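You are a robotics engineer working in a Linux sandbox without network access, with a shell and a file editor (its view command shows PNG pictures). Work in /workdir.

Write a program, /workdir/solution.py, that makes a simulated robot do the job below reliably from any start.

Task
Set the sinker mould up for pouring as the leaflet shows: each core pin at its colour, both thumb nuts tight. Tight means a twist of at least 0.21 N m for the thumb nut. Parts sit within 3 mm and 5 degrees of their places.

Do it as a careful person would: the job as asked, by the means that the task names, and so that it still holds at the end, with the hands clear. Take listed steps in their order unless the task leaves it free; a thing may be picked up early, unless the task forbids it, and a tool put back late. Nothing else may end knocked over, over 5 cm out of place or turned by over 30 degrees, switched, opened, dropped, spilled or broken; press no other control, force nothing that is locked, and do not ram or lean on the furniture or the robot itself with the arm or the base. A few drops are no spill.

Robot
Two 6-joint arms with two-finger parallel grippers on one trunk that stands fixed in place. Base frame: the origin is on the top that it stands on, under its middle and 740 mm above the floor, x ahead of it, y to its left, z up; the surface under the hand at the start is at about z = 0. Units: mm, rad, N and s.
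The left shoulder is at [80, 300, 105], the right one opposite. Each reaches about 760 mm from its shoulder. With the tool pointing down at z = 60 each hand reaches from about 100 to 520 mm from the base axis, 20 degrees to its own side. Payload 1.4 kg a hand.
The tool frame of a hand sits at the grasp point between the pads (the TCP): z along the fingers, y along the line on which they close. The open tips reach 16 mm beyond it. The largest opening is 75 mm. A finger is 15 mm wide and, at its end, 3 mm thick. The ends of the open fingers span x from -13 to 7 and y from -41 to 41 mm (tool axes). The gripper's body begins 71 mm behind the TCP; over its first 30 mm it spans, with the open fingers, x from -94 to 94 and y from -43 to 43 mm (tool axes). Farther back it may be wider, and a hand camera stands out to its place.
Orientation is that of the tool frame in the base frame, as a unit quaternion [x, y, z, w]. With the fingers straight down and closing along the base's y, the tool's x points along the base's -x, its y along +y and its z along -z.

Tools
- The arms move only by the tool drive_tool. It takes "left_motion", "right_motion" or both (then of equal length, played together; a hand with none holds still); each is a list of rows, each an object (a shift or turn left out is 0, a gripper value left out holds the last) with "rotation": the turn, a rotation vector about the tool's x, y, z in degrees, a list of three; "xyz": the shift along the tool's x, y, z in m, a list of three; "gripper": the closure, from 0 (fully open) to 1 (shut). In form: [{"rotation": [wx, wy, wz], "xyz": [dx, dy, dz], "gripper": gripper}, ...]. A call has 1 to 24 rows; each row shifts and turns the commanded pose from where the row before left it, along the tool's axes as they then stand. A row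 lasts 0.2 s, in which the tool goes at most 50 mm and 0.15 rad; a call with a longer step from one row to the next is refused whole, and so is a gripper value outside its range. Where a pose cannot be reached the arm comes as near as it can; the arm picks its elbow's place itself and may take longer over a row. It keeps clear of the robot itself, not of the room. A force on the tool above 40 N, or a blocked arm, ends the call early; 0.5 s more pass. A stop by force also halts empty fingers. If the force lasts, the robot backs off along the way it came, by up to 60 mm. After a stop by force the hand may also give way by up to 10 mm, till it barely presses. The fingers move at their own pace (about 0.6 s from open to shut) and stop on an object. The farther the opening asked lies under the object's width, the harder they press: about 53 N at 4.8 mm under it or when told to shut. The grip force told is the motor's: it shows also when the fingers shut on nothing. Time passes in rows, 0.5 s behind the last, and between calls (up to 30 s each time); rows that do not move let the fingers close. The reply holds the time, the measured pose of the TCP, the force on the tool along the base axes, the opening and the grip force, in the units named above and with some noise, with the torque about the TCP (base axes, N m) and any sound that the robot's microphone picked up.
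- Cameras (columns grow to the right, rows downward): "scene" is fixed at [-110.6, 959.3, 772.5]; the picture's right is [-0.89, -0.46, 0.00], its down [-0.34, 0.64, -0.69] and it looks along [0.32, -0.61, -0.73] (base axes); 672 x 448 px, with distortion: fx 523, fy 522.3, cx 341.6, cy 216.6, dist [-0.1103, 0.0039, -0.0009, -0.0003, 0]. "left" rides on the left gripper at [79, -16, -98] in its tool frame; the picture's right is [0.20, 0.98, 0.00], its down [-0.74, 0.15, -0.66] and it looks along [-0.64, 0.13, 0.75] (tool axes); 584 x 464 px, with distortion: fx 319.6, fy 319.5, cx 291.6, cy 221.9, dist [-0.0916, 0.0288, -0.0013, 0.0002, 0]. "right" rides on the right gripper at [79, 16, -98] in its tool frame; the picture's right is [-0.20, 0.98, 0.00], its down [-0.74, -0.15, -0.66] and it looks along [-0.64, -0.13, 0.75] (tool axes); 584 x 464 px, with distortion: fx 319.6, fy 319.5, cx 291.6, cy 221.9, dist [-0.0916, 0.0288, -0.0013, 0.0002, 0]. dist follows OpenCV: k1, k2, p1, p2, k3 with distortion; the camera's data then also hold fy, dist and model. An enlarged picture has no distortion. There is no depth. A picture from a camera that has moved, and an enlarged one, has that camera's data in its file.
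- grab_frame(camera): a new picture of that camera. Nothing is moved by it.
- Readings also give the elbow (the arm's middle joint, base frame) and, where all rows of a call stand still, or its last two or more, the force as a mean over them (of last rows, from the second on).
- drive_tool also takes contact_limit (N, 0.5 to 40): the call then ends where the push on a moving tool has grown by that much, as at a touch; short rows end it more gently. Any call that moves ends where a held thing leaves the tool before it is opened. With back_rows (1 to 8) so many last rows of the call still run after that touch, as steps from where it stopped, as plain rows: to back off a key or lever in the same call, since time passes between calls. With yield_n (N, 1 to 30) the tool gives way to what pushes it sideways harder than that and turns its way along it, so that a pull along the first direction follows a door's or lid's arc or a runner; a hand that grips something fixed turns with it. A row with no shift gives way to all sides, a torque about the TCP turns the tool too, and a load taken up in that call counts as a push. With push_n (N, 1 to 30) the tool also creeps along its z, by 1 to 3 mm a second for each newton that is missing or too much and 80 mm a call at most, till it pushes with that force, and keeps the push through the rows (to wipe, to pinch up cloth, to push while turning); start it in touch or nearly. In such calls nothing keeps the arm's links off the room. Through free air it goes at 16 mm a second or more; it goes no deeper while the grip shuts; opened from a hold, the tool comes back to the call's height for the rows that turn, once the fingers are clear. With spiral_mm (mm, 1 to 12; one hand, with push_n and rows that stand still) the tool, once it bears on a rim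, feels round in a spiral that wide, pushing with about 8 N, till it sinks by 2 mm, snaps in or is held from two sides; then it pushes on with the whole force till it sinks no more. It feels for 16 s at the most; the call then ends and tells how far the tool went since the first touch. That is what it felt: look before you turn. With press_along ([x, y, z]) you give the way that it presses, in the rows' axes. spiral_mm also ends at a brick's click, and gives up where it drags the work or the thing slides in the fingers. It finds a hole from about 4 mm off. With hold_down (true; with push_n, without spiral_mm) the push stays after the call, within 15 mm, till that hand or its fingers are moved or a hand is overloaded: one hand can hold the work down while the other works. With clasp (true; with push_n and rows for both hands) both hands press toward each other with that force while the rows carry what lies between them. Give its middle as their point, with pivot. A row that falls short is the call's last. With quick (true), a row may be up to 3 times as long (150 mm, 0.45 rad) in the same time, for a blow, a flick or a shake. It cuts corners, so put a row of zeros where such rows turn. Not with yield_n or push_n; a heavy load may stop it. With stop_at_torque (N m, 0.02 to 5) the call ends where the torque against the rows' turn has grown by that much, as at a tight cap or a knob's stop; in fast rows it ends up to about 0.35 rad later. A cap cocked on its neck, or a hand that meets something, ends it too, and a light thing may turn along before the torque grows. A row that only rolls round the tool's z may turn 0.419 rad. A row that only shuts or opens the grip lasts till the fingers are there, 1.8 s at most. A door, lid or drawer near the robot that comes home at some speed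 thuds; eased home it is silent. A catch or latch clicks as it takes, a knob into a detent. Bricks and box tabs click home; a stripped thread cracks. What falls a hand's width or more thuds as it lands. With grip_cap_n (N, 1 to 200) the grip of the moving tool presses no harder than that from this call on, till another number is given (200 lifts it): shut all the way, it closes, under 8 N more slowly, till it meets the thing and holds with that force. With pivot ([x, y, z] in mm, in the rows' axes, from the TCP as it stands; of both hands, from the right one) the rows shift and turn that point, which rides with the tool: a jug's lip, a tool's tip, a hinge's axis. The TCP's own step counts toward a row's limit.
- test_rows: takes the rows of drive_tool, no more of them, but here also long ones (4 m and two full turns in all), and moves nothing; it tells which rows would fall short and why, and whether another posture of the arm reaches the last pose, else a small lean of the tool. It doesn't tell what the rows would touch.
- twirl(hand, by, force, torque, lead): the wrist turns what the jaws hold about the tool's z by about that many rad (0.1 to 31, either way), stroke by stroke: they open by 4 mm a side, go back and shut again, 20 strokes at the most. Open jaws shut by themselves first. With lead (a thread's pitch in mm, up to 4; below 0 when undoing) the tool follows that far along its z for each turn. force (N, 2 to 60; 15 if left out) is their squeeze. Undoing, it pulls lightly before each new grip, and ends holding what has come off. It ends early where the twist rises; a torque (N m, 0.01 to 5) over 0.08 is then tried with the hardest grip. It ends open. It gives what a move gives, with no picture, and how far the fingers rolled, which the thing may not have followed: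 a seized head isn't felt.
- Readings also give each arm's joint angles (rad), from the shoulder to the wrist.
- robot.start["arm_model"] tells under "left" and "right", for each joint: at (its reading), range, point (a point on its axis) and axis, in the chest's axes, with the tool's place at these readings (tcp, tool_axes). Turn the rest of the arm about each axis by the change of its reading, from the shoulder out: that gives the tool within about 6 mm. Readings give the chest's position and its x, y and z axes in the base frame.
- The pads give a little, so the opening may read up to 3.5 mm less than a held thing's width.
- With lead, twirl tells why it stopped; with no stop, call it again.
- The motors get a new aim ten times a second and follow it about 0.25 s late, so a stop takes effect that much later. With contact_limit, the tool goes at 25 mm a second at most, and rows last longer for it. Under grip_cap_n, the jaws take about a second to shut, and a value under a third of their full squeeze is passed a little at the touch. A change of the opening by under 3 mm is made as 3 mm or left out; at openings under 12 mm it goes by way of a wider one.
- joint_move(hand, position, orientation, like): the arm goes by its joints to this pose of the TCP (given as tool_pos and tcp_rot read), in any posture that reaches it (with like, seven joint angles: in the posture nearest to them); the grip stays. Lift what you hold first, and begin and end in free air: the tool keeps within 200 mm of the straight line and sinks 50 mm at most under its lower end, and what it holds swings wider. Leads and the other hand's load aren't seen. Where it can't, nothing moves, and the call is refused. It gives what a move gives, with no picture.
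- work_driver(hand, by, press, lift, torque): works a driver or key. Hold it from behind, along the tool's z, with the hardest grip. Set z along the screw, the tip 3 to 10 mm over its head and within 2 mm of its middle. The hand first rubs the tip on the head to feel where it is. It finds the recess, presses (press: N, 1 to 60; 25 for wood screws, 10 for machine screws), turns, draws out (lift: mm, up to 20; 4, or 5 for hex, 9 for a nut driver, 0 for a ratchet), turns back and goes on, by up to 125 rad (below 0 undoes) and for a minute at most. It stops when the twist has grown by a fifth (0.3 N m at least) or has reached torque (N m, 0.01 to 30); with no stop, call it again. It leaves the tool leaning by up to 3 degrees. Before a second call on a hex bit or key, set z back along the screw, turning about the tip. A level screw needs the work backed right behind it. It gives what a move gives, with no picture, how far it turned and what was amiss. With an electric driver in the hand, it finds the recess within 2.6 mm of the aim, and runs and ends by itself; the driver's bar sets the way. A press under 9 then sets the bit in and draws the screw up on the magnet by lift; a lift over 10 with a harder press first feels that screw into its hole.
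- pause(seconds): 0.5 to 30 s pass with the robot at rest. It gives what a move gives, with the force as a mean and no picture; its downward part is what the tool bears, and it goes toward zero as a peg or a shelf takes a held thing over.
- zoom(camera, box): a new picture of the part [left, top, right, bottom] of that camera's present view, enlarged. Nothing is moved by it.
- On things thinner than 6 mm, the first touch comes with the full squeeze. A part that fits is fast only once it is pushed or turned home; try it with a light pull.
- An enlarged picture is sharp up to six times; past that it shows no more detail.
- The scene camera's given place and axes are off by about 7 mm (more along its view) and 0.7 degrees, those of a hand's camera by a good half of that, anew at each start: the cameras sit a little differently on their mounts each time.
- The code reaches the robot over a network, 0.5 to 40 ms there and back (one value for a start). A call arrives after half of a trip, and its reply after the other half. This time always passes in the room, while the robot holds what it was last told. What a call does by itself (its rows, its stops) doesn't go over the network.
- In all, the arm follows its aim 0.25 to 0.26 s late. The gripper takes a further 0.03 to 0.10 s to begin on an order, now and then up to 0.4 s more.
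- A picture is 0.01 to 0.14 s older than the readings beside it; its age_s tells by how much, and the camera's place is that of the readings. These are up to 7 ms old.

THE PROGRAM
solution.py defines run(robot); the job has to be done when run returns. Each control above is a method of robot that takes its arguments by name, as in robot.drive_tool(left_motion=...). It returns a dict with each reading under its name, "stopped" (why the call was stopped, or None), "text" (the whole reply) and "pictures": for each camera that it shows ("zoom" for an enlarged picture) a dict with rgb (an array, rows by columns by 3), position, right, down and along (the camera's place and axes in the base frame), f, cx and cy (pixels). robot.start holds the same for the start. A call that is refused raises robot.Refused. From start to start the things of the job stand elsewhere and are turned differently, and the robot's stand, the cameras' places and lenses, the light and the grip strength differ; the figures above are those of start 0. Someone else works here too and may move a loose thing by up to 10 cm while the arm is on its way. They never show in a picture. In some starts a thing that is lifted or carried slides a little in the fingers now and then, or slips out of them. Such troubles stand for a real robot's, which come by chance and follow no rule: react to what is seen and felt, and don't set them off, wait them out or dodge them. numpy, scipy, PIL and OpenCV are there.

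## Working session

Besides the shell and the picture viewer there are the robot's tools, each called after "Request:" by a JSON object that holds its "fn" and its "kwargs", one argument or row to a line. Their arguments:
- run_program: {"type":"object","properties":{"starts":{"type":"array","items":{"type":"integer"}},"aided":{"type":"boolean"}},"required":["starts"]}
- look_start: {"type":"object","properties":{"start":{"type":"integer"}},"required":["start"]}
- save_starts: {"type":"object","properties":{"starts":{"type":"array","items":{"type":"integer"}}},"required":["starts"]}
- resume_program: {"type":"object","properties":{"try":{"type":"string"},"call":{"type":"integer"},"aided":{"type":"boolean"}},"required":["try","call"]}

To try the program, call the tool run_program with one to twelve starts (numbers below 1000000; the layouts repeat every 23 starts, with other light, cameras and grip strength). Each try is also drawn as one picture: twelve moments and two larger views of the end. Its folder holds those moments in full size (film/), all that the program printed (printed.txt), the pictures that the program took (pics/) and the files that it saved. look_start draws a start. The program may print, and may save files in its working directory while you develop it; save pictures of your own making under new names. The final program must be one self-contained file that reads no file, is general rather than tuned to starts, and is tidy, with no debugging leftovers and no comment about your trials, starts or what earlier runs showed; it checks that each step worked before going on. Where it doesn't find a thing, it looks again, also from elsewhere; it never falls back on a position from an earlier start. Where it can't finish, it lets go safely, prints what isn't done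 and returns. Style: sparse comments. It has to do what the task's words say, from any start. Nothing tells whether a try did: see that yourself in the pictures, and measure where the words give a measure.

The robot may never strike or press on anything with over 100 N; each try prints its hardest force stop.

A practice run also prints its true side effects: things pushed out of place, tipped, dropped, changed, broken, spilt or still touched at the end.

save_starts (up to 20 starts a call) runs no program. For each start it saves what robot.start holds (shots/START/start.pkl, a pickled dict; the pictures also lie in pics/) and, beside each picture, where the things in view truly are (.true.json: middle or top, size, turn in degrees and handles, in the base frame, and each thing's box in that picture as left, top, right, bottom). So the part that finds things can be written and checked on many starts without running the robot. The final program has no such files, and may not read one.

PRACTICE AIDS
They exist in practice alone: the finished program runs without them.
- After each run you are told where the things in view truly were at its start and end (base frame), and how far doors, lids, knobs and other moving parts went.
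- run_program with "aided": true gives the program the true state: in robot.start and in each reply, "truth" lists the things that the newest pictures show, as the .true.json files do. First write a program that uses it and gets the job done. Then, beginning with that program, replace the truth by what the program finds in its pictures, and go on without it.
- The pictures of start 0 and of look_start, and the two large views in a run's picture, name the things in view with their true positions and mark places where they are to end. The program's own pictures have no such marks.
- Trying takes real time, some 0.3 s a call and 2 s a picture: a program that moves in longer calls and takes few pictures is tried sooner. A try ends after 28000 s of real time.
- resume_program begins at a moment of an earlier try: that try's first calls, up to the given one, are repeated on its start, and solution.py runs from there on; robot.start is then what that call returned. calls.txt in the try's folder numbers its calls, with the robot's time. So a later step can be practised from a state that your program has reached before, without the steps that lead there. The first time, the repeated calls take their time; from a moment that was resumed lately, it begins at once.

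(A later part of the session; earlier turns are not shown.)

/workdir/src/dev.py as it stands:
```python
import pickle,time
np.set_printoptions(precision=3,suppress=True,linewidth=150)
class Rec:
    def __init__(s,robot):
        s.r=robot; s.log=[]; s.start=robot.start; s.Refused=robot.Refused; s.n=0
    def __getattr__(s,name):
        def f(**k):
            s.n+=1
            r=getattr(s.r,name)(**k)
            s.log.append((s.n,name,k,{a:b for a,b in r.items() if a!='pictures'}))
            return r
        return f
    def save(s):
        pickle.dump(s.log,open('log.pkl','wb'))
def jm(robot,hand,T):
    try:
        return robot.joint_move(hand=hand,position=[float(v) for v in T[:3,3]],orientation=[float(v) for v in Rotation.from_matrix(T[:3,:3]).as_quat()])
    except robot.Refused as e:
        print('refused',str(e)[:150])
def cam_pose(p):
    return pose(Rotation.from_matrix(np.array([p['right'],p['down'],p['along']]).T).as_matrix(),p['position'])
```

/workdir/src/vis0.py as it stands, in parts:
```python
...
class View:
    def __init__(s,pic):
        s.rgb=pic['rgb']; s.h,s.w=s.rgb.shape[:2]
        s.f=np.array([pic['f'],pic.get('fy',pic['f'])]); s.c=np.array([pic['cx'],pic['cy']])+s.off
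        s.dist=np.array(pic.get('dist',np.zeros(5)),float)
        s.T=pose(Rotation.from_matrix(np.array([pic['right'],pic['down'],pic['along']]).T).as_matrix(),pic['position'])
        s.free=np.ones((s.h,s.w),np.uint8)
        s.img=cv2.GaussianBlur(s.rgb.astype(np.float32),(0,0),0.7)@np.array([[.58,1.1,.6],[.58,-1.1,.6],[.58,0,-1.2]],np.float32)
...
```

View /workdir/tmp/m.png

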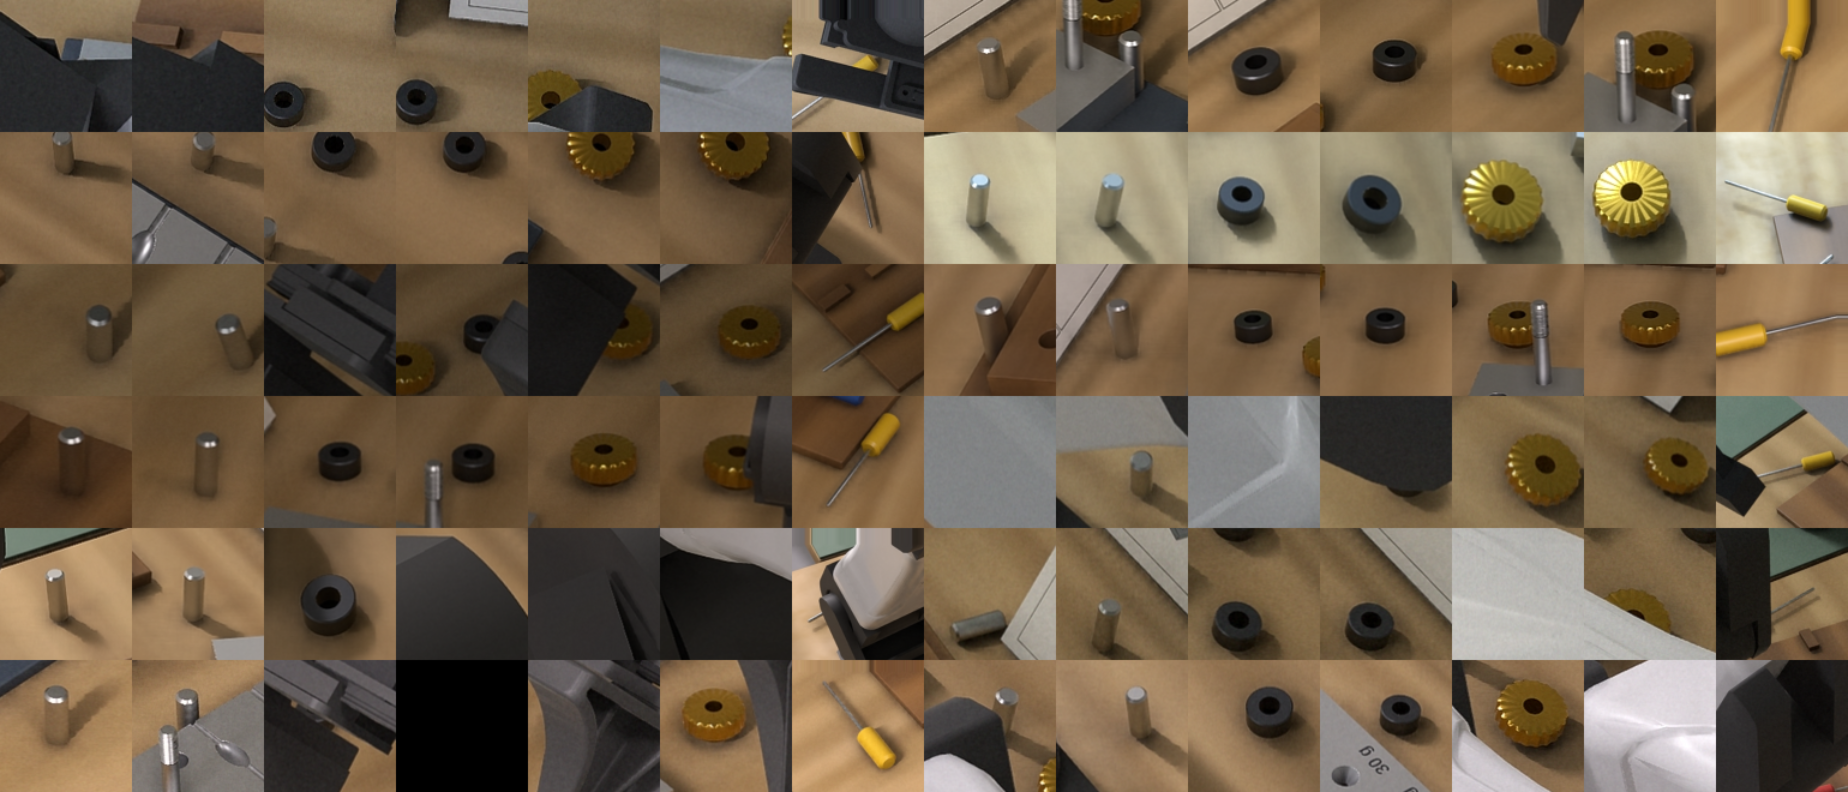

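```bash
cd /workdir; mkdir -p old; mv src/kin.py src/vis0.py src/dev.py old/; sed -i "s#'src'#'old'#" tmp/geo.py
cat > src/00_geom.py <<'E'
"""Sets the sinker mould up: dowels, core pins, top half, spacers, thumb nuts.

Lengths are in mm, angles in rad; poses are 4 x 4 matrices in the base frame.
"""
from dataclasses import dataclass
from itertools import permutations, product

import cv2
import numpy as np
from scipy import ndimage
from scipy.spatial.transform import Rotation


class Trouble(Exception):
    """A step did not work."""


# ---------------------------------------------------------------- geometry

def rot(v):
    return cv2.Rodrigues(np.array(v, float))[0]


def rotvec(R):
    return Rotation.from_matrix(R).as_rotvec()


def rx(a):
    return rot((a, 0, 0))


def ry(a):
    return rot((0, a, 0))


def rz(a):
    return rot((0, 0, a))


def pose(R=None, p=(0, 0, 0)):
    T = np.eye(4)
    if R is not None:
        T[:3, :3] = R
    T[:3, 3] = p
    return T


def shift(x, y, z):
    return pose(None, (x, y, z))


def inv(T):
    return pose(T[:3, :3].T, -T[:3, :3].T @ T[:3, 3])


def apply(T, points):
    return np.asarray(points, float) @ T[:3, :3].T + T[:3, 3]


def nudge(d):
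    return pose(rot(d[3:]), d[:3])


def moved(T, d):
    """T shifted and turned about its own origin, along the base axes."""
    return pose(rot(d[3:]) @ T[:3, :3], T[:3, 3] + d[:3])


def between(A, B):
    """The d for which moved(A, d) is B."""
    return np.r_[B[:3, 3] - A[:3, 3], rotvec(B[:3, :3] @ A[:3, :3].T)]


def norm(v):
    return np.linalg.norm(v, axis=-1)


def unit(v):
    return v / np.maximum(norm(v), 1e-9)[..., None]


def angle(a, b):
    return float(np.arccos(np.clip(unit(a) @ unit(b), -1, 1)))


def heading(v):
    return float(np.arctan2(v[1], v[0]))


def lying(axis, centre):
    """A pose with z along the axis and y level."""
    z = unit(np.array(axis, float))
    y = unit(np.cross(UP, z))
    return pose(np.column_stack([np.cross(y, z), y, z]), centre)


UP = np.array([0., 0., 1.])
DOWN = np.diag([-1., 1., -1.])
SIDES = {'left': 1, 'right': -1}
JOINT_LOW = np.array([-2.583, -1.535, 0.035, -1.535, 0.035, -2.059])
JOINT_HIGH = np.array([3.019, 2.059, 3.054, 1.535, 3.106, 2.059])
UPPER_ARM, FOREARM, WRIST, HAND = 264., (-60., 0., 245.), 74.1, (44., 0., 166.2)
OPEN = 75.
TIP = 8.


def links(side, q):
    """The frames of the six links and the tool, from the foot of the arm."""
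    steps = [pose(rz(-side * q[0]), (0, 0, 105)), pose(ry(q[1]), (20, 0, 0)),
             pose(ry(q[2]), (0, 0, UPPER_ARM)), pose(ry(q[3]), FOREARM),
             pose(rx(side * (np.pi / 2 - q[4])), (0, 0, WRIST)), pose(rz(-side * q[5])),
             shift(*HAND)]
    for i in range(1, 7):
        steps[i] = steps[i - 1] @ steps[i]
    return steps


def solve_joints(side, T):
    """Joint angles, elbow up, for a tool pose seen from the foot of the arm; or None."""
    wrist = T[:3, 3] - T[:3, :3] @ HAND - (0, 0, 105)
    swing = heading(wrist)
    R = rz(-swing) @ T[:3, :3]
    lean = -np.arcsin(np.clip(R[1, 2], -1, 1))
    pitch = np.arctan2(R[0, 2], R[2, 2]) % (2 * np.pi)
    roll = heading((rx(-lean) @ ry(-pitch) @ R)[:, 0])
    out = norm(wrist[:2]) - 20 - WRIST * np.sin(pitch)
    up = wrist[2] - WRIST * np.cos(pitch)
    a, b = UPPER_ARM, norm(FOREARM)
    cos_bend = (out * out + up * up - a * a - b * b) / (2 * a * b)
    if abs(cos_bend) > 0.97:
        return None
    bend = np.arccos(cos_bend)
    shoulder = np.arctan2(out, up) - np.arctan2(b * np.sin(bend), a + b * cos_bend)
    elbow = bend - np.arctan2(FOREARM[0], FOREARM[2])
    return np.array([-side * swing, shoulder, elbow, pitch - shoulder - elbow,
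                     np.pi / 2 - side * lean, -side * roll])


E
cat > src/10_shapes.py <<'E'
# ---------------------------------------------------------------- shapes
# A shape gives, for an eye in its own frame, rows of (point, direction) on the edges it shows.
# The mould's frame: on the table under the block, x from 10 g to 30 g, y away from the marks.

HOLES = [(-54., 13.), (54., 13.)]
STUDS = [(-72., -6.), (72., -6.)]
GROOVES = [-33., 0., 33.]
PARTING, STUD_TOP = 26., 69.
COLOURS = ('red', 'yellow', 'blue')


def line(a, b, n):
    a, b = np.array(a, float), np.array(b, float)
    along = (np.arange(n)[:, None] + 1) / (n + 1)
    return np.hstack([a + along * (b - a), np.tile(unit(b - a), (n, 1))])


def ring(r, z, n, at=(0, 0)):
    a = np.arange(n) * 2 * np.pi / n
    c, s = np.cos(a), np.sin(a)
    return np.column_stack([at[0] + r * c, at[1] + r * s, z + 0 * a, -s, c, 0 * a])


def frame(x0, x1, y0, y1, z, gap):
    corners = np.array([(x0, y0, z), (x1, y0, z), (x1, y1, z), (x0, y1, z), (x0, y0, z)])
    return np.vstack([line(a, b, max(2, int(norm(b - a) / gap)))
                      for a, b in zip(corners, corners[1:])])


def faces_eye(E, eye):
    return (eye[0] - E[:, 0]) * E[:, 4] > (eye[1] - E[:, 1]) * E[:, 3]


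def flanks(r, z0, z1, n, eye, at=(0, 0)):
    to_eye = eye[:2] - at
    half = np.arccos(min(1., r / max(norm(to_eye), 1e-6)))
    spots = [at + r * np.array([np.cos(a), np.sin(a)])
             for a in (heading(to_eye) - half, heading(to_eye) + half)]
    return np.vstack([line((*p, z0), (*p, z1), n) for p in spots])


def slab(outline, z_low, eye):
    """The silhouette of an upright prism, from the outline of its top."""
    E = outline.copy()
    E[faces_eye(E, eye), 2] = z_low
    return E


def not_behind(E, eye, boxes):
    ray = eye - E[:, :3] + 1e-9
    shown = np.ones(len(E), bool)
    for low, high in boxes:
        a, b = (np.add(low, 0.4) - E[:, :3]) / ray, (np.add(high, -0.4) - E[:, :3]) / ray
        enter, leave = np.minimum(a, b).max(1), np.maximum(a, b).min(1)
        shown &= (leave < enter) | (leave < 0)
    return E[shown]


def turned(profile, rims, bore=0., n=36):
    """The shape of a round part, from its (radius, z) profile and the corners that show."""
    r, z = np.array(profile, float).T
    rings = [ring(r[i], z[i], n) for i in rims] + ([ring(bore, z[-1], n)] if bore else [])
    walls = [i for i in range(len(r) - 1) if r[i] == r[i + 1]]
    steps = np.array([0.4, 1, 2, 4, 7, 11, 16])[:, None, None]

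    def shape(eye):
        E = np.vstack(rings + [flanks(r[i], z[i], z[i + 1], int((z[i + 1] - z[i]) ** 0.75), eye)
                               for i in walls])
        way = E[:, :3] + steps * unit(eye - E[:, :3])
        inside = norm(way[..., :2]) < np.interp(way[..., 2], z, r, 0, 0) - 0.03
        return E[~inside.any(0)]
    return shape


PLATE = frame(-99.8, 99.8, -74.8, 34.9, 7.1, 5)
MARKS = np.vstack([frame(x - 9.05, x + 9.05, -73.45, -65.35, 8.35, 2.6) for x in GROOVES])
BOLTS = np.vstack([ring(5.25, 12.8, 10, (x, -60)) for x in (-88, 88)])
RAIL = frame(-49.8, 49.8, -55.9, -40.3, 18.7, 7)
BLOCK = np.vstack([frame(-86, 86, -27.05, 27.05, PARTING, 4)]
                  + [ring(5.15, PARTING, 16, at) for at in HOLES])
TOP_RIM = frame(-86, 86, -27, 27, 8, 4)
TOP_FACE = np.vstack([TOP_RIM] + [ring(5.5, 8, 20, at) for at in HOLES]
                     + [ring(4.8, 8, 20, at) for at in STUDS]
                     + [ring(7., 8, 14, (x, 0)) for x in GROOVES])
PIN_BOARD = frame(-109.7, 109.7, -56.7, 56.7, 7.5, 4)
PEG_BOARD = frame(-112.2, 112.2, -39.7, 39.7, 9.5, 4)


def stud_edges(at, z_low, eye):
    crown = ring(3.9, STUD_TOP - 1, 20, at)
    return np.vstack([flanks(3.9, z_low, STUD_TOP - 2, 10, eye, at), crown[~faces_eye(crown, eye)]])


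def open_mould(eye):
    E = [slab(PLATE, 1.1, eye), MARKS, BOLTS, RAIL, BLOCK] + [stud_edges(s, 28, eye) for s in STUDS]
    return not_behind(np.vstack(E), eye, [((-86, -27, 8), (86, 27, 26)),
                                          ((-49, -55, 8), (49, -41, 18.5))])


def shut_mould(eye):
    E = [slab(PLATE, 1.1, eye), MARKS, BOLTS, TOP_FACE + (0, 0, 34, 0, 0, 0)]
    E += [stud_edges(s, 44, eye) for s in STUDS]
    return not_behind(np.vstack(E), eye, [((-86, -27, 8), (86, 27, 42))]
                      + [((x - 7, -63, 19), (x + 7, -27, 33)) for x in GROOVES])


def solid(x0, x1, y0, y1, z0, z1, corner=0.):
    """An upright box with rounded corners: centre, half sizes, corner radius."""
    low, high = np.array([x0, y0, z0], float), np.array([x1, y1, z1], float)
    return np.r_[(low + high) / 2, (high - low) / 2, corner]


def post(r, z0, z1, at=(0, 0)):
    return solid(at[0] - r, at[0] + r, at[1] - r, at[1] + r, z0, z1, r)


@dataclass
class Kind:
    shape: object
    solids: list
    count: int = 1
    outline: np.ndarray = None  # edges of its top face
    skin: np.ndarray = None     # points that show its colour
    tint: str = None
    rest: float = 0.            # height of its origin over what it rests on
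    width: float = 0.           # between the fingers
    hold: float = 0.            # where along its z it is pinched
    bite: float = 0.            # how far the fingertips reach past that point


KINDS = {
    'mould': Kind(open_mould,
                  [solid(-100, 100, -75, 35, 0, 8), solid(-86, 86, -27, 27, 0, PARTING),
                   solid(-50, 50, -56, -40, 0, 19.5)] + [post(4, 0, STUD_TOP, at) for at in STUDS]
                  + [post(6, 0, 13, (x, -60)) for x in (-88, 88)],
                  outline=np.vstack([PLATE, MARKS]), skin=RAIL[:, :3], tint='grey'),
    'pin board': Kind(lambda eye: slab(PIN_BOARD, 0.5, eye),
                      [solid(-110, 110, -57, 57, 0, 8)], outline=PIN_BOARD),
    'peg board': Kind(lambda eye: slab(PEG_BOARD, 0.5, eye),
                      [solid(-113, 113, -40, 40, 0, 10), post(12, 0, 70, (78, 0)),
                       post(28, 0, 62), post(22, 0, 168, (-82, 0))], outline=PEG_BOARD),
    'top': Kind(lambda eye: TOP_FACE, [solid(-86, 86, -27, 27, -8, 8)], outline=TOP_FACE,
                skin=frame(-80, 80, -22, 22, 8, 15)[:, :3], tint='grey', rest=8, width=54, bite=4),
    'dowel': Kind(turned([(3.8, -14), (5, -12.8), (5, 12.8), (3.8, 14)], (0, 1, 2, 3), n=24),
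                  [post(5, -14, 14)], 2, ring(4.6, 13.5, 24), ring(2, 14, 6)[:, :3], 'grey',
                  rest=14, width=10, hold=9, bite=6),
    'spacer': Kind(turned([(9.2, -5), (10, -4.2), (10, 4.2), (9.2, 5)], (1, 2), bore=4.5),
                   [post(10, -5, 5)], 2, np.vstack([ring(9.8, 5, 36), ring(4.5, 5, 20)]),
                   ring(7, 5, 12)[:, :3], 'grey', rest=5, width=20, bite=3),
    'nut': Kind(turned([(9, -7.5), (9.01, -2.51), (15.1, -2.5), (15.1, 6.7), (14.4, 7.5)],
                       (0, 2, 3), bore=4.3),
                [post(15.5, -7.5, 7.5)], 2, np.vstack([ring(15, 7.5, 40), ring(4.3, 7.5, 24)]),
                ring(9, 7.5, 12)[:, :3], 'yellow', rest=7.5, width=30.5, hold=2.5, bite=5),
}
KINDS.update({colour: Kind(
    turned([(5.2, -17), (6.5, -15), (6.5, 15), (5.2, 17), (1.5, 17.01), (1.5, 76.5)],
           (0, 3), n=30),
    [post(6.5, -17, 17), post(1.8, 17, 77)], skin=line((0, 0, -14), (0, 0, 14), 7)[:, :3],
    tint=colour, rest=6.5, width=13, bite=4) for colour in COLOURS})
PARTS = ('dowel', *COLOURS, 'top', 'spacer', 'nut')


@dataclass(eq=False)
class Thing:
    name: str
    T: np.ndarray
    score: float = 0.
    cov: np.ndarray = None
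    placed: bool = False

    @property
    def kind(self):
        return KINDS[self.name]

    @property
    def at(self):
        return self.T[:3, 3]

    @property
    def upright(self):
        return abs(self.T[2, 2]) > 0.8


def hull(box, gap=10):
    """Points round the upper and lower rims of a solid."""
    (x, y, z), (a, b, c) = box[:3], box[3:6]
    return np.vstack([ring(a, h, 10, (x, y)) if box[6] else frame(x - a, x + a, y - b, y + b, h, gap)
                      for h in (z - c, z + c)])[:, :3]


# A finger, from its tip back: z, the x of its slanted edge, thickness.
FINGER = np.array([(TIP, -4, 3), (TIP - 27, -30, 7), (TIP - 48, -50, 14), (TIP - 60, -70, 19),
                   (TIP - 67, -95, 22), (TIP - 83, -95, 22)])


def finger_slice(z, side, width, n=2):
    back, thick = (np.interp(-z, -FINGER[:, 0], FINGER[:, i]) for i in (1, 2))
    return [(x, side * (width / 2 + y), z) for x in np.linspace(back, 7, n) for y in (0, thick)]


def hand_balls(width):
    """Balls (centre, radius) that stand for the hand, in the tool frame."""
    balls = [(*p, r) for back, n, r in ((0, 4, 0), (4, 2, 0), (9, 3, 0), (15, 3, 1), (23, 4, 2),
                                        (33, 4, 3), (45, 4, 4), (58, 4, 5), (68, 5, 6), (83, 4, 6))
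             for side in (-1, 1) for p in finger_slice(TIP - back, side, width, n)]
    balls += [(x, y, -85, 16) for x in (-80, -44, -5) for y in (-32, 0, 32)]
    balls += [(-44, 0, z, 36) for z in (-115, -145, -175)]
    return np.array(balls + [(x, 0, -124, 16) for x in (10, 35, 60)], float)


def beads(a, b, n, r):
    return np.column_stack([np.linspace(a, b, n), np.full(n, r)])


def carry(T, balls):
    return np.column_stack([apply(T, balls[:, :3]), balls[:, 3]])


LINK_BALLS = {1: beads((0, 0, 0), (0, 0, UPPER_ARM), 8, 44),
              2: np.vstack([beads((-60, 0, 40), FOREARM, 7, 38), (0, 0, 0, 52), (-40, 0, 20, 50)]),
              3: np.array([(-25, 0, 30, 36), (-58, 0, WRIST, 40)], float)}
POLE = np.vstack([beads((0, 0, 10), (0, 0, 45), 2, 50), beads((-5, 0, 85), (-140, 0, 510), 16, 26)])


E
cat > src/20_vision.py <<'E'
# ---------------------------------------------------------------- pictures

OPPONENT = np.array([[.58, 1.1, .6], [.58, -1.1, .6], [.58, 0, -1.2]], np.float32)


def camera_pose(picture):
    axes = np.column_stack([picture['right'], picture['down'], picture['along']])
    return pose(Rotation.from_matrix(axes).as_matrix(), picture['position'])


def sample(image, uv):
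    uv = np.clip(uv, -9999, 9999).astype(np.float32)
    if uv.ndim == 2:
        return sample(image, uv[None])[0]
    return cv2.remap(image, uv, None, cv2.INTER_LINEAR, borderMode=cv2.BORDER_REPLICATE)


def shades(rgb):
    """Log redness, blueness and brightness."""
    r, g, b = np.moveaxis(np.log(np.asarray(rgb, np.float32) + 8), -1, 0)
    return np.stack([r - g, b - (r + g) / 2, (r + g + b) / 3], -1)


def has_tint(shade, tint):
    """Tests shades that are taken relative to the table's wood."""
    red, blue, bright = np.moveaxis(shade, -1, 0)
    return {'red': (red > 0.42) & (blue > -0.3),
            'yellow': (blue < -0.25) & (red > -0.22) & (red < 0.3),
            'blue': (blue > 0.8) & (red < -0.4),
            'lime': (blue < -0.25) & (red < -0.24),
            'grey': (blue > 0.13) & (red < 0.02),
            'paper': (blue > 0.16) & (red < 0.02) & (bright > -0.3),
            'wood': (abs(blue) < 0.13) & (abs(red) < 0.1)}[tint]


def edge_field(image, mask, blur):
    """Edge directions as doubled angles, of length near 1 on clear edges."""
    image = cv2.GaussianBlur(image, (0, 0), blur)
    gx, gy = cv2.Sobel(image, -1, 1, 0, scale=0.125), cv2.Sobel(image, -1, 0, 1, scale=0.125)
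    xx, yy, xy = (np.einsum('ijk,ijk->ij', a, b) for a, b in ((gx, gx), (gy, gy), (gx, gy)))
    floor = 9 * np.median((xx + yy)[mask]) + 1 / blur ** 2 if mask.any() else 1.
    return (np.dstack([xx - yy, 2 * xy]) * (mask / (xx + yy + floor))[..., None]).astype(np.float32)


def doubled(n):
    return np.column_stack([n[:, 0] ** 2 - n[:, 1] ** 2, 2 * n[:, 0] * n[:, 1]])


class View:
    """A picture, with the pose of its camera and a mask of what the robot leaves open."""

    def __init__(self, picture, T):
        self.rgb = picture['rgb']
        self.size = np.array(self.rgb.shape[1::-1])
        self.f = np.array([picture['f'], picture.get('fy', picture['f'])])
        self.centre = np.array([picture['cx'], picture['cy']])
        self.dist = np.array(picture.get('dist', np.zeros(5)), float)
        self.T = T
        self.wood = np.zeros(3)
        self.open = np.ones(self.rgb.shape[:2], np.uint8)
        self.image = cv2.GaussianBlur(self.rgb.astype(np.float32), (0, 0), 0.7) @ OPPONENT
        self.grain = float(np.median(norm(self.image[::3, 2:] - self.image[::3, :-2]))) / 2

    @property
    def eye(self):
        return self.T[:3, 3]

    def project(self, points):
        P = (np.asarray(points, float) - self.eye) @ self.T[:3, :3]
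        depth = np.maximum(P[..., 2], 1.)
        x, y = P[..., 0] / depth, P[..., 1] / depth
        k1, k2, p1, p2, k3 = self.dist
        r = np.minimum(x * x + y * y, 2.)
        gain = 1 + r * (k1 + r * (k2 + r * k3)) + np.clip(2 * (p1 * y + p2 * x), -0.01, 0.01)
        return np.stack([x * gain + p2 * r, y * gain + p1 * r], -1) * self.f + self.centre

    def ray(self, uv):
        K = np.array([[self.f[0], 0, self.centre[0]], [0, self.f[1], self.centre[1]], [0, 0, 1]])
        flat = cv2.undistortPoints(np.array(uv, float).reshape(1, 1, 2), K, self.dist)
        return self.T[:3, :3] @ unit(np.append(flat, 1))

    def at_height(self, uv, z):
        ray = self.ray(uv)
        return self.eye + ray * (z - self.eye[2]) / min(ray[2], -0.02)

    def scale(self, points):
        """Pixels to the mm at these points."""
        return self.f[0] / np.maximum((points - self.eye) @ self.T[:3, 2], 1.)

    def shows(self, uv, border=3):
        shown = np.all((uv > border) & (uv < self.size - 1 - border), -1)
        u, v = uv[shown].astype(int).T
        shown[shown] = self.open[v, u] > 0
        return shown

    def hide(self, points, margin):
        """Masks the convex body that these points span."""
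        points = points[(points - self.eye) @ self.T[:3, 2] > 10]
        if len(points) > 2:
            outline = cv2.convexHull(np.clip(self.project(points), -2e4, 2e4).astype(np.int32))
            cv2.fillConvexPoly(self.open, outline, 0)
            rim = int(2 * margin * np.median(self.scale(points)))
            cv2.polylines(self.open, [outline], True, 0, int(np.clip(rim, 1, 200)))

    def shade(self, points):
        uv = self.project(points)
        shown = self.shows(uv)
        return shades(np.median(sample(self.rgb, uv[shown] if shown.any() else uv), 0)) - self.wood

    def blobs(self, tint, z, smallest, largest):
        """Centre and long axis, at height z, of each patch of that tint and area."""
        mask = has_tint(shades(cv2.GaussianBlur(self.rgb, (0, 0), 1.2)) - self.wood, tint)
        n, labels, stats, centres = cv2.connectedComponentsWithStats(mask * self.open)
        for i in range(1, n):
            if stats[i, 4] < 12:
                continue
            centre = self.at_height(centres[i], z)
            if smallest < stats[i, 4] / self.scale(centre) ** 2 < largest:
                spread = np.cov(np.nonzero(labels == i)[::-1])
                yield centre, self.at_height(centres[i] + np.linalg.eigh(spread)[1][:, 1], z) - centre

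    def trace(self, shape, T):
        """Points on the edges of a shape, with their pixels and the normals there."""
        E = shape(apply(inv(T), self.eye))
        uv = self.project(apply(T, E[:, :3]))
        along = unit(self.project(apply(T, E[:, :3] + 0.1 * E[:, 3:])) - uv)
        return E[:, :3], uv, along[:, ::-1] * (1, -1)

    def edges_near(self, uv, normal, reach):
        """Offsets and strengths (0 to 1) of the edges that cross each normal."""
        steps = np.arange(-np.ceil(reach) - 2, np.ceil(reach) + 2.1, 0.5)
        spots = uv[:, None] + steps[:, None] * normal[:, None]
        along = (normal[:, ::-1] * (1, -1))[:, None]
        profile = sum(sample(self.image, spots + k * along) for k in (-1.6, 0, 1.6)) / 3
        slope = norm(profile[:, 4:] - profile[:, :-4]) / 2
        a, b, c = slope[:, :-2], slope[:, 1:-1], slope[:, 2:]
        peak = (b >= a) & (b > c)
        offset = steps[3:-3] + peak * 0.25 * (a - c) / np.minimum(a - 2 * b + c, -1e-6)
        return offset, peak * b * b / (b * b + (1.6 * self.grain + 0.6) ** 2)


def fit(view, shape, T, expected, doubt, reach):
    """Draws a shape onto the picture's edges. Gives its pose, a score and its covariance."""
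    prior = np.linalg.inv(doubt)
    scale = view.scale(T[:3, 3])
    sharp = max(0.6, 0.13 * scale)
    for span in np.geomspace(max(reach, 3 * sharp), 3 * sharp, 3):
        points, uv, normal = view.trace(shape, T)
        shown = view.shows(uv)
        if shown.sum() < 12:
            return expected, 0., doubt
        points, uv, normal = points[shown], uv[shown], normal[shown]
        offsets, strengths = view.edges_near(uv, normal, span)
        P = apply(T, points)
        slide = np.column_stack([((view.project(P + d) - uv) * normal).sum(1) * 100
                                 for d in np.eye(3) * 0.01])
        J = np.hstack([slide, np.cross(P - T[:3, 3], slide)])
        rows = np.arange(len(uv))
        for width in np.geomspace(span / 1.5, span / 3, 3):
            gaps = offsets - ((view.project(apply(T, points)) - uv) * normal).sum(1)[:, None]
            weights = strengths * np.exp(-0.5 * (gaps / width) ** 2)
            best = weights.argmax(1)
            weighted = J.T * weights[rows, best] / sharp ** 2
            cov = np.linalg.inv(weighted @ J + prior)
            T = moved(T, cov @ (weighted @ gaps[rows, best] - prior @ between(expected, T)))
    return T, weights[rows, best].sum() / max(len(rows), 0.4 * len(shown)), cov


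def spread(level, height, tilt, turn):
    return np.diag(np.square([level, level, height, tilt, tilt, turn]))


def locate(view, name, T, doubt, reach, turns=(0.,), shape=None):
    """Finds a thing within reach of the pose T."""
    shape = shape or KINDS[name].shape
    scale = view.scale(T[:3, 3])
    step = max(1., reach * scale / 22, 0.3 * scale)
    field = edge_field(view.image, view.open > 0, max(1., 0.6 * step))
    ticks = np.arange(0, reach * scale + step, step)
    shifts = np.array(list(product(np.r_[-ticks[:0:-1], ticks], repeat=2)), np.float32)
    middle = view.project(T[:3, 3])
    guesses = []
    for turn in turns:
        guess = moved(T, (0, 0, 0, 0, 0, turn))
        _, uv, normal = view.trace(shape, guess)
        spots = np.clip(uv, -9999, 9999).astype(np.float32)[:, None] + shifts
        match = np.einsum('ijk,ik->j', cv2.remap(field, spots, None, cv2.INTER_NEAREST),
                          doubled(normal))
        for _ in range(3):
            i = match.argmax()
            swing = rot(np.cross(view.ray(middle), view.ray(middle + shifts[i])))
            guesses.append((match[i], pose(swing, view.eye - swing @ view.eye) @ guess))
            match[norm(shifts - shifts[i]) < 2.5 * step] = -np.inf
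    guesses.sort(key=lambda g: -g[0])
    fits = [Thing(name, *fit(view, shape, g, T, doubt, 3 * step)) for _, g in guesses[:5]]
    return max(fits, key=lambda thing: thing.score)


def outlines(view, name, area, cell, turns, least):
    """Poses at which the top face of a kind of thing matches the picture, best first."""
    kind = KINDS[name]
    z = kind.rest + kind.outline[:, 2].mean()
    shown = area[view.shows(view.project(area + z * UP), -20 * 0)]
    if len(shown) < 4:
        return []
    low, high = shown.min(0) - 30, shown.max(0) + 30
    x, y = np.meshgrid(np.arange(low[0], high[0], cell), np.arange(low[1], high[1], cell))
    uv = view.project(np.dstack([x, y, z + 0 * x]))
    smooth = cv2.GaussianBlur(view.image, (0, 0), max(0.3, 0.4 * cell * np.median(view.scale(shown))))
    field = edge_field(sample(smooth, uv), view.shows(uv), 1.)
    half = int(norm(kind.outline[:, :2]).max() / cell) + 2
    scores = []
    for turn in turns:
        u, v, _ = np.round(kind.outline[:, :3] @ rz(turn).T / cell + half).astype(int).T
        kernel = np.zeros((2 * half + 1, 2 * half + 1, 2), np.float32)
        np.add.at(kernel, (v, u), -doubled(kind.outline[:, 3:] @ rz(turn).T) / len(u))
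        scores.append(sum(cv2.filter2D(field[..., i], -1, kernel[..., i],
                                       borderType=cv2.BORDER_CONSTANT) for i in (0, 1)))
    best, which = np.max(scores, 0), np.argmax(scores, 0)
    peaks = np.argwhere((best > least) & (best == ndimage.maximum_filter(best, 9)))
    return [pose(rz(turns[which[i, j]]), (x[i, j], y[i, j], kind.rest))
            for i, j in sorted(peaks, key=lambda p: -best[p[0], p[1]])[:12]]


def looks_right(view, name, T):
    kind = KINDS[name]
    if kind.tint is None:
        return True
    on_side = name == 'dowel' and abs(T[2, 2]) < 0.5
    skin = line((-5, 0, -12), (-5, 0, 12), 6)[:, :3] if on_side else kind.skin
    return bool(has_tint(view.shade(apply(T, skin)), kind.tint))


def find_large(view, name, area):
    """The best match for a board, the mould or its top half; or None."""
    whole = 2 * np.pi if name == 'mould' else np.pi
    guesses = [T for T in outlines(view, name, area, 3., np.arange(0, whole, 0.05), 0.2)
               if looks_right(view, name, T)][:4]
    if name == 'top':
        guesses += [T @ pose(rz(np.pi)) for T in guesses]
    found = [locate(view, name, T, spread(20, 3, 0.015, 0.1), 8, (-0.03, 0, 0.03)) for T in guesses]
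    return max(found, key=lambda thing: thing.score, default=None)


def find_small(view, area):
    """Dowels, core pins, spacers and nuts."""
    found = []
    for name in ('dowel', 'spacer', 'nut'):
        found += [locate(view, name, T, spread(10, 0.5, 0.01, 0.01), 2)
                  for T in outlines(view, name, area, 0.8, [0.], 0.35) if looks_right(view, name, T)]
    for colour in COLOURS:
        for centre, axis in view.blobs(colour, 6.5, 150, 900):
            found += [locate(view, colour, lying(way * unit(axis) + slope * UP, centre),
                             spread(10, 1, 0.04, 0.3), 5, np.arange(-0.4, 0.41, 0.04))
                      for way in (-1, 1) for slope in (0, 0.14)]
    for centre, axis in view.blobs('grey', 8, 50, 450):
        found.append(locate(view, 'dowel', lying(axis, centre - 3 * UP), spread(10, 0.5, 0.01, 0.3),
                            8, np.arange(-0.6, 0.61, 0.12)))
    return [thing for thing in found if looks_right(view, thing.name, thing.T)]


E
cat > tmp/det.py <<'E'
import glob,json,pickle,sys,time
for f in sorted(glob.glob('src/[012]*.py')): exec(open(f).read())
np.set_printoptions(precision=2,suppress=True,linewidth=170)
def load(f):
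    p=json.load(open(f[:-4]+'.json')); p['rgb']=cv2.imread(f)[...,::-1].copy(); return View(p,camera_pose(p))
AREA=np.array([(x,y,0.) for x in range(-40,600,20) for y in range(-330,780,20)])
def wood(v):
    uv=v.project(AREA); s=shades(sample(v.rgb,uv[v.shows(uv)])); s=s[s[:,1]<np.percentile(s[:,1],50)]; return np.median(s,0)
if __name__=='__main__':
  for s in (3,5,7,9,11,12,14,15,19):
    d=f'runs/009_start{s}'; t0=time.time(); P=load(sorted(glob.glob(d+'/pics/*scene.png'))[-1]); P.wood=wood(P)
    th={(t['name'],tuple(t['centre'])) for l in pickle.load(open(d+'/log.pkl','rb')) for t in l[3].get('truth',[])}
    def tag(t):
        e=min([norm(np.array(c[:2])-apply(t.T,(0,0,30*(t.name in COLOURS)))[:2]) for k,c in th if t.name in k and (t.name not in COLOURS or 'core' in k)]+[999]); return e<35
    print(s,P.wood,end=' ')
    for n in('mould','top','pin board','peg board'):
        t=find_large(P,n,AREA)
        if t: print(n,t.at[:2].round(),round(np.degrees(heading(t.T[:,0]))),round(t.score,2),'' if tag(t) or n=='mould' else 'X',end='; ')
    T,F={},{}
    for f in sorted(glob.glob(d+'/pics/*zoom.png')):
        v=load(f); v.wood=P.wood
        for t in find_small(v,AREA):
            D=(T if tag(t) else F).setdefault(t.name+('' if t.upright or t.name!='dowel' else 'L'),{}); k=tuple((t.at[:2]/25).round()); D[k]=max(D.get(k,0),int(t.score*100))
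    print('\n   true',{k:sorted(v.values())[::-1] for k,v in T.items()},'\n   false',{k:sorted(v.values())[::-1][:3] for k,v in F.items()},round(time.time()-t0))
E
python3 tmp/det.py
```

```text
3 [ 0.22 -0.44  4.64] mould [349.  21.] -89 0.79 ; top [352. 326.] -9 0.82 ; pin board [331.  29.] 91 0.84 X; peg board [  1. 272.] 90 0.62 X; 
   true {'yellow': [56], 'blue': [70], 'dowel': [79], 'spacer': [83, 83], 'nut': [81, 75], 'red': [68, 55], 'dowelL': [44]} 
   false {'dowel': [60, 59, 49], 'spacer': [41, 41, 36], 'yellow': [54, 47, 45], 'blue': [47], 'dowelL': [53, 44, 42], 'red': [56, 43, 42]} 22
5 [ 0.21 -0.46  4.35] mould [274. 352.] -90 0.79 ; top [387. 359.] 79 0.82 ; pin board [535. 662.] 1 0.79 X; peg board [496. 487.] 91 0.64 X; 
   true {'dowel': [75, 74], 'yellow': [46], 'spacer': [66], 'nut': [57], 'red': [60, 59], 'blue': [66]} 
   false {'blue': [59, 36, 35], 'dowelL': [53, 40, 39], 'dowel': [49, 46, 45], 'spacer': [44, 42, 42], 'yellow': [48, 44, 42], 'red': [45, 43, 41]} 23
7 [ 0.25 -0.51  4.58] mould [280. 359.] -91 0.77 ; top [283. 349.] -91 0.66 X; pin board [210. 570.] 167 0.9 ; peg board [142. -43.] 95 0.58 X; 
   true {'dowel': [76, 62], 'spacer': [87, 85], 'nut': [65, 54, 33], 'red': [57], 'yellow': [51], 'blue': [59]} 
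   false {'blue': [43, 27], 'dowel': [46, 43, 42], 'yellow': [48, 40, 39], 'dowelL': [45, 41, 36], 'spacer': [34, 32, 32], 'nut': [30], 'red': [43, 42, 33]} 13
9 [ 0.19 -0.37  4.66] mould [521. 109.] 90 0.47 ; top [398. 135.] 67 0.68 ; pin board [300. 343.] 1 0.83 ; peg board [526.  85.] 91 0.69 X; 
   true {'dowel': [83, 77], 'red': [48], 'spacer': [80]} 
   false {'dowel': [51, 47, 46], 'spacer': [54, 46, 40], 'dowelL': [63, 43, 42], 'red': [51, 45, 24], 'yellow': [40, 40, 37]} 17
11 [ 0.23 -0.47  4.8 ] mould [292. 358.] -90 0.77 ; top [416. 374.] -92 0.85 ; pin board [313. 563.] 178 0.85 ; peg board [439. 335.] 87 0.76 X; 
   true {'dowel': [75, 68], 'nut': [66, 31], 'red': [60, 41], 'yellow': [54], 'blue': [54]} 
   false {'dowel': [50, 50, 46], 'yellow': [48, 42, 41], 'spacer': [43, 41, 37], 'red': [48, 41, 37], 'nut': [24], 'blue': [43], 'dowelL': [44, 34, 31]} 16
12 [ 0.23 -0.51  4.77] mould [522. 197.] 147 0.41 ; top [329. 405.] -94 0.82 ; pin board [255. 727.] 0 0.75 X; peg board [203. -24.] 109 0.65 X; 
   true {'dowel': [72, 54], 'spacer': [87, 85, 39], 'yellow': [67], 'nut': [71, 67, 42, 38], 'red': [66, 58], 'blue': [62, 55]} 
   false {'dowel': [62, 55, 52], 'spacer': [46, 45, 44], 'dowelL': [65, 55, 51], 'yellow': [63, 40, 37], 'red': [42, 41, 41], 'blue': [46]} 16
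14 [ 0.05 -0.2   5.02] mould [324.   9.] -90 0.79 ; top [439. -61.] 70 0.74 ; pin board [326. 199.] 0 0.85 X; peg board [262.  13.] 90 0.62 X; 
   true {'red': [66], 'blue': [79], 'dowel': [81, 80], 'yellow': [73], 'spacer': [81, 76], 'nut': [75, 66, 42, 36]} 
   false {'dowel': [61, 47, 47], 'spacer': [45, 37, 35], 'dowelL': [50, 50, 45], 'red': [57, 47, 41], 'blue': [49], 'yellow': [60, 47, 41]} 22
15 [ 0.24 -0.48  4.66] mould [282. 259.] -90 0.84 ; top [284. 252.] -90 0.7 X; pin board [266. 231.] 90 0.86 X; peg board [  38. -276.] 88 0.57 X; 
   true {'dowel': [75, 68], 'dowelL': [41], 'spacer': [90, 86], 'nut': [68, 65, 40, 35], 'red': [63], 'blue': [65]} 
   false {'dowel': [53, 51, 51], 'yellow': [44, 44, 41], 'dowelL': [55, 49, 46], 'spacer': [57, 32, 31], 'red': [70, 53, 51], 'blue': [55]} 16
19 [ 0.15 -0.37  4.52] mould [447.  30.] 91 0.38 ; top [309.  96.] -79 0.79 ; pin board [280. 321.] 174 0.74 ; peg board [ -0. 294.] 104 0.49 X; 
   true {'dowelL': [68], 'blue': [64], 'red': [60], 'spacer': [78, 77]} 
   false {'dowel': [45, 45, 44], 'spacer': [45, 42, 40], 'yellow': [44, 41, 39], 'blue': [34], 'red': [49, 26], 'nut': [38], 'dowelL': [42, 30]} 18
```

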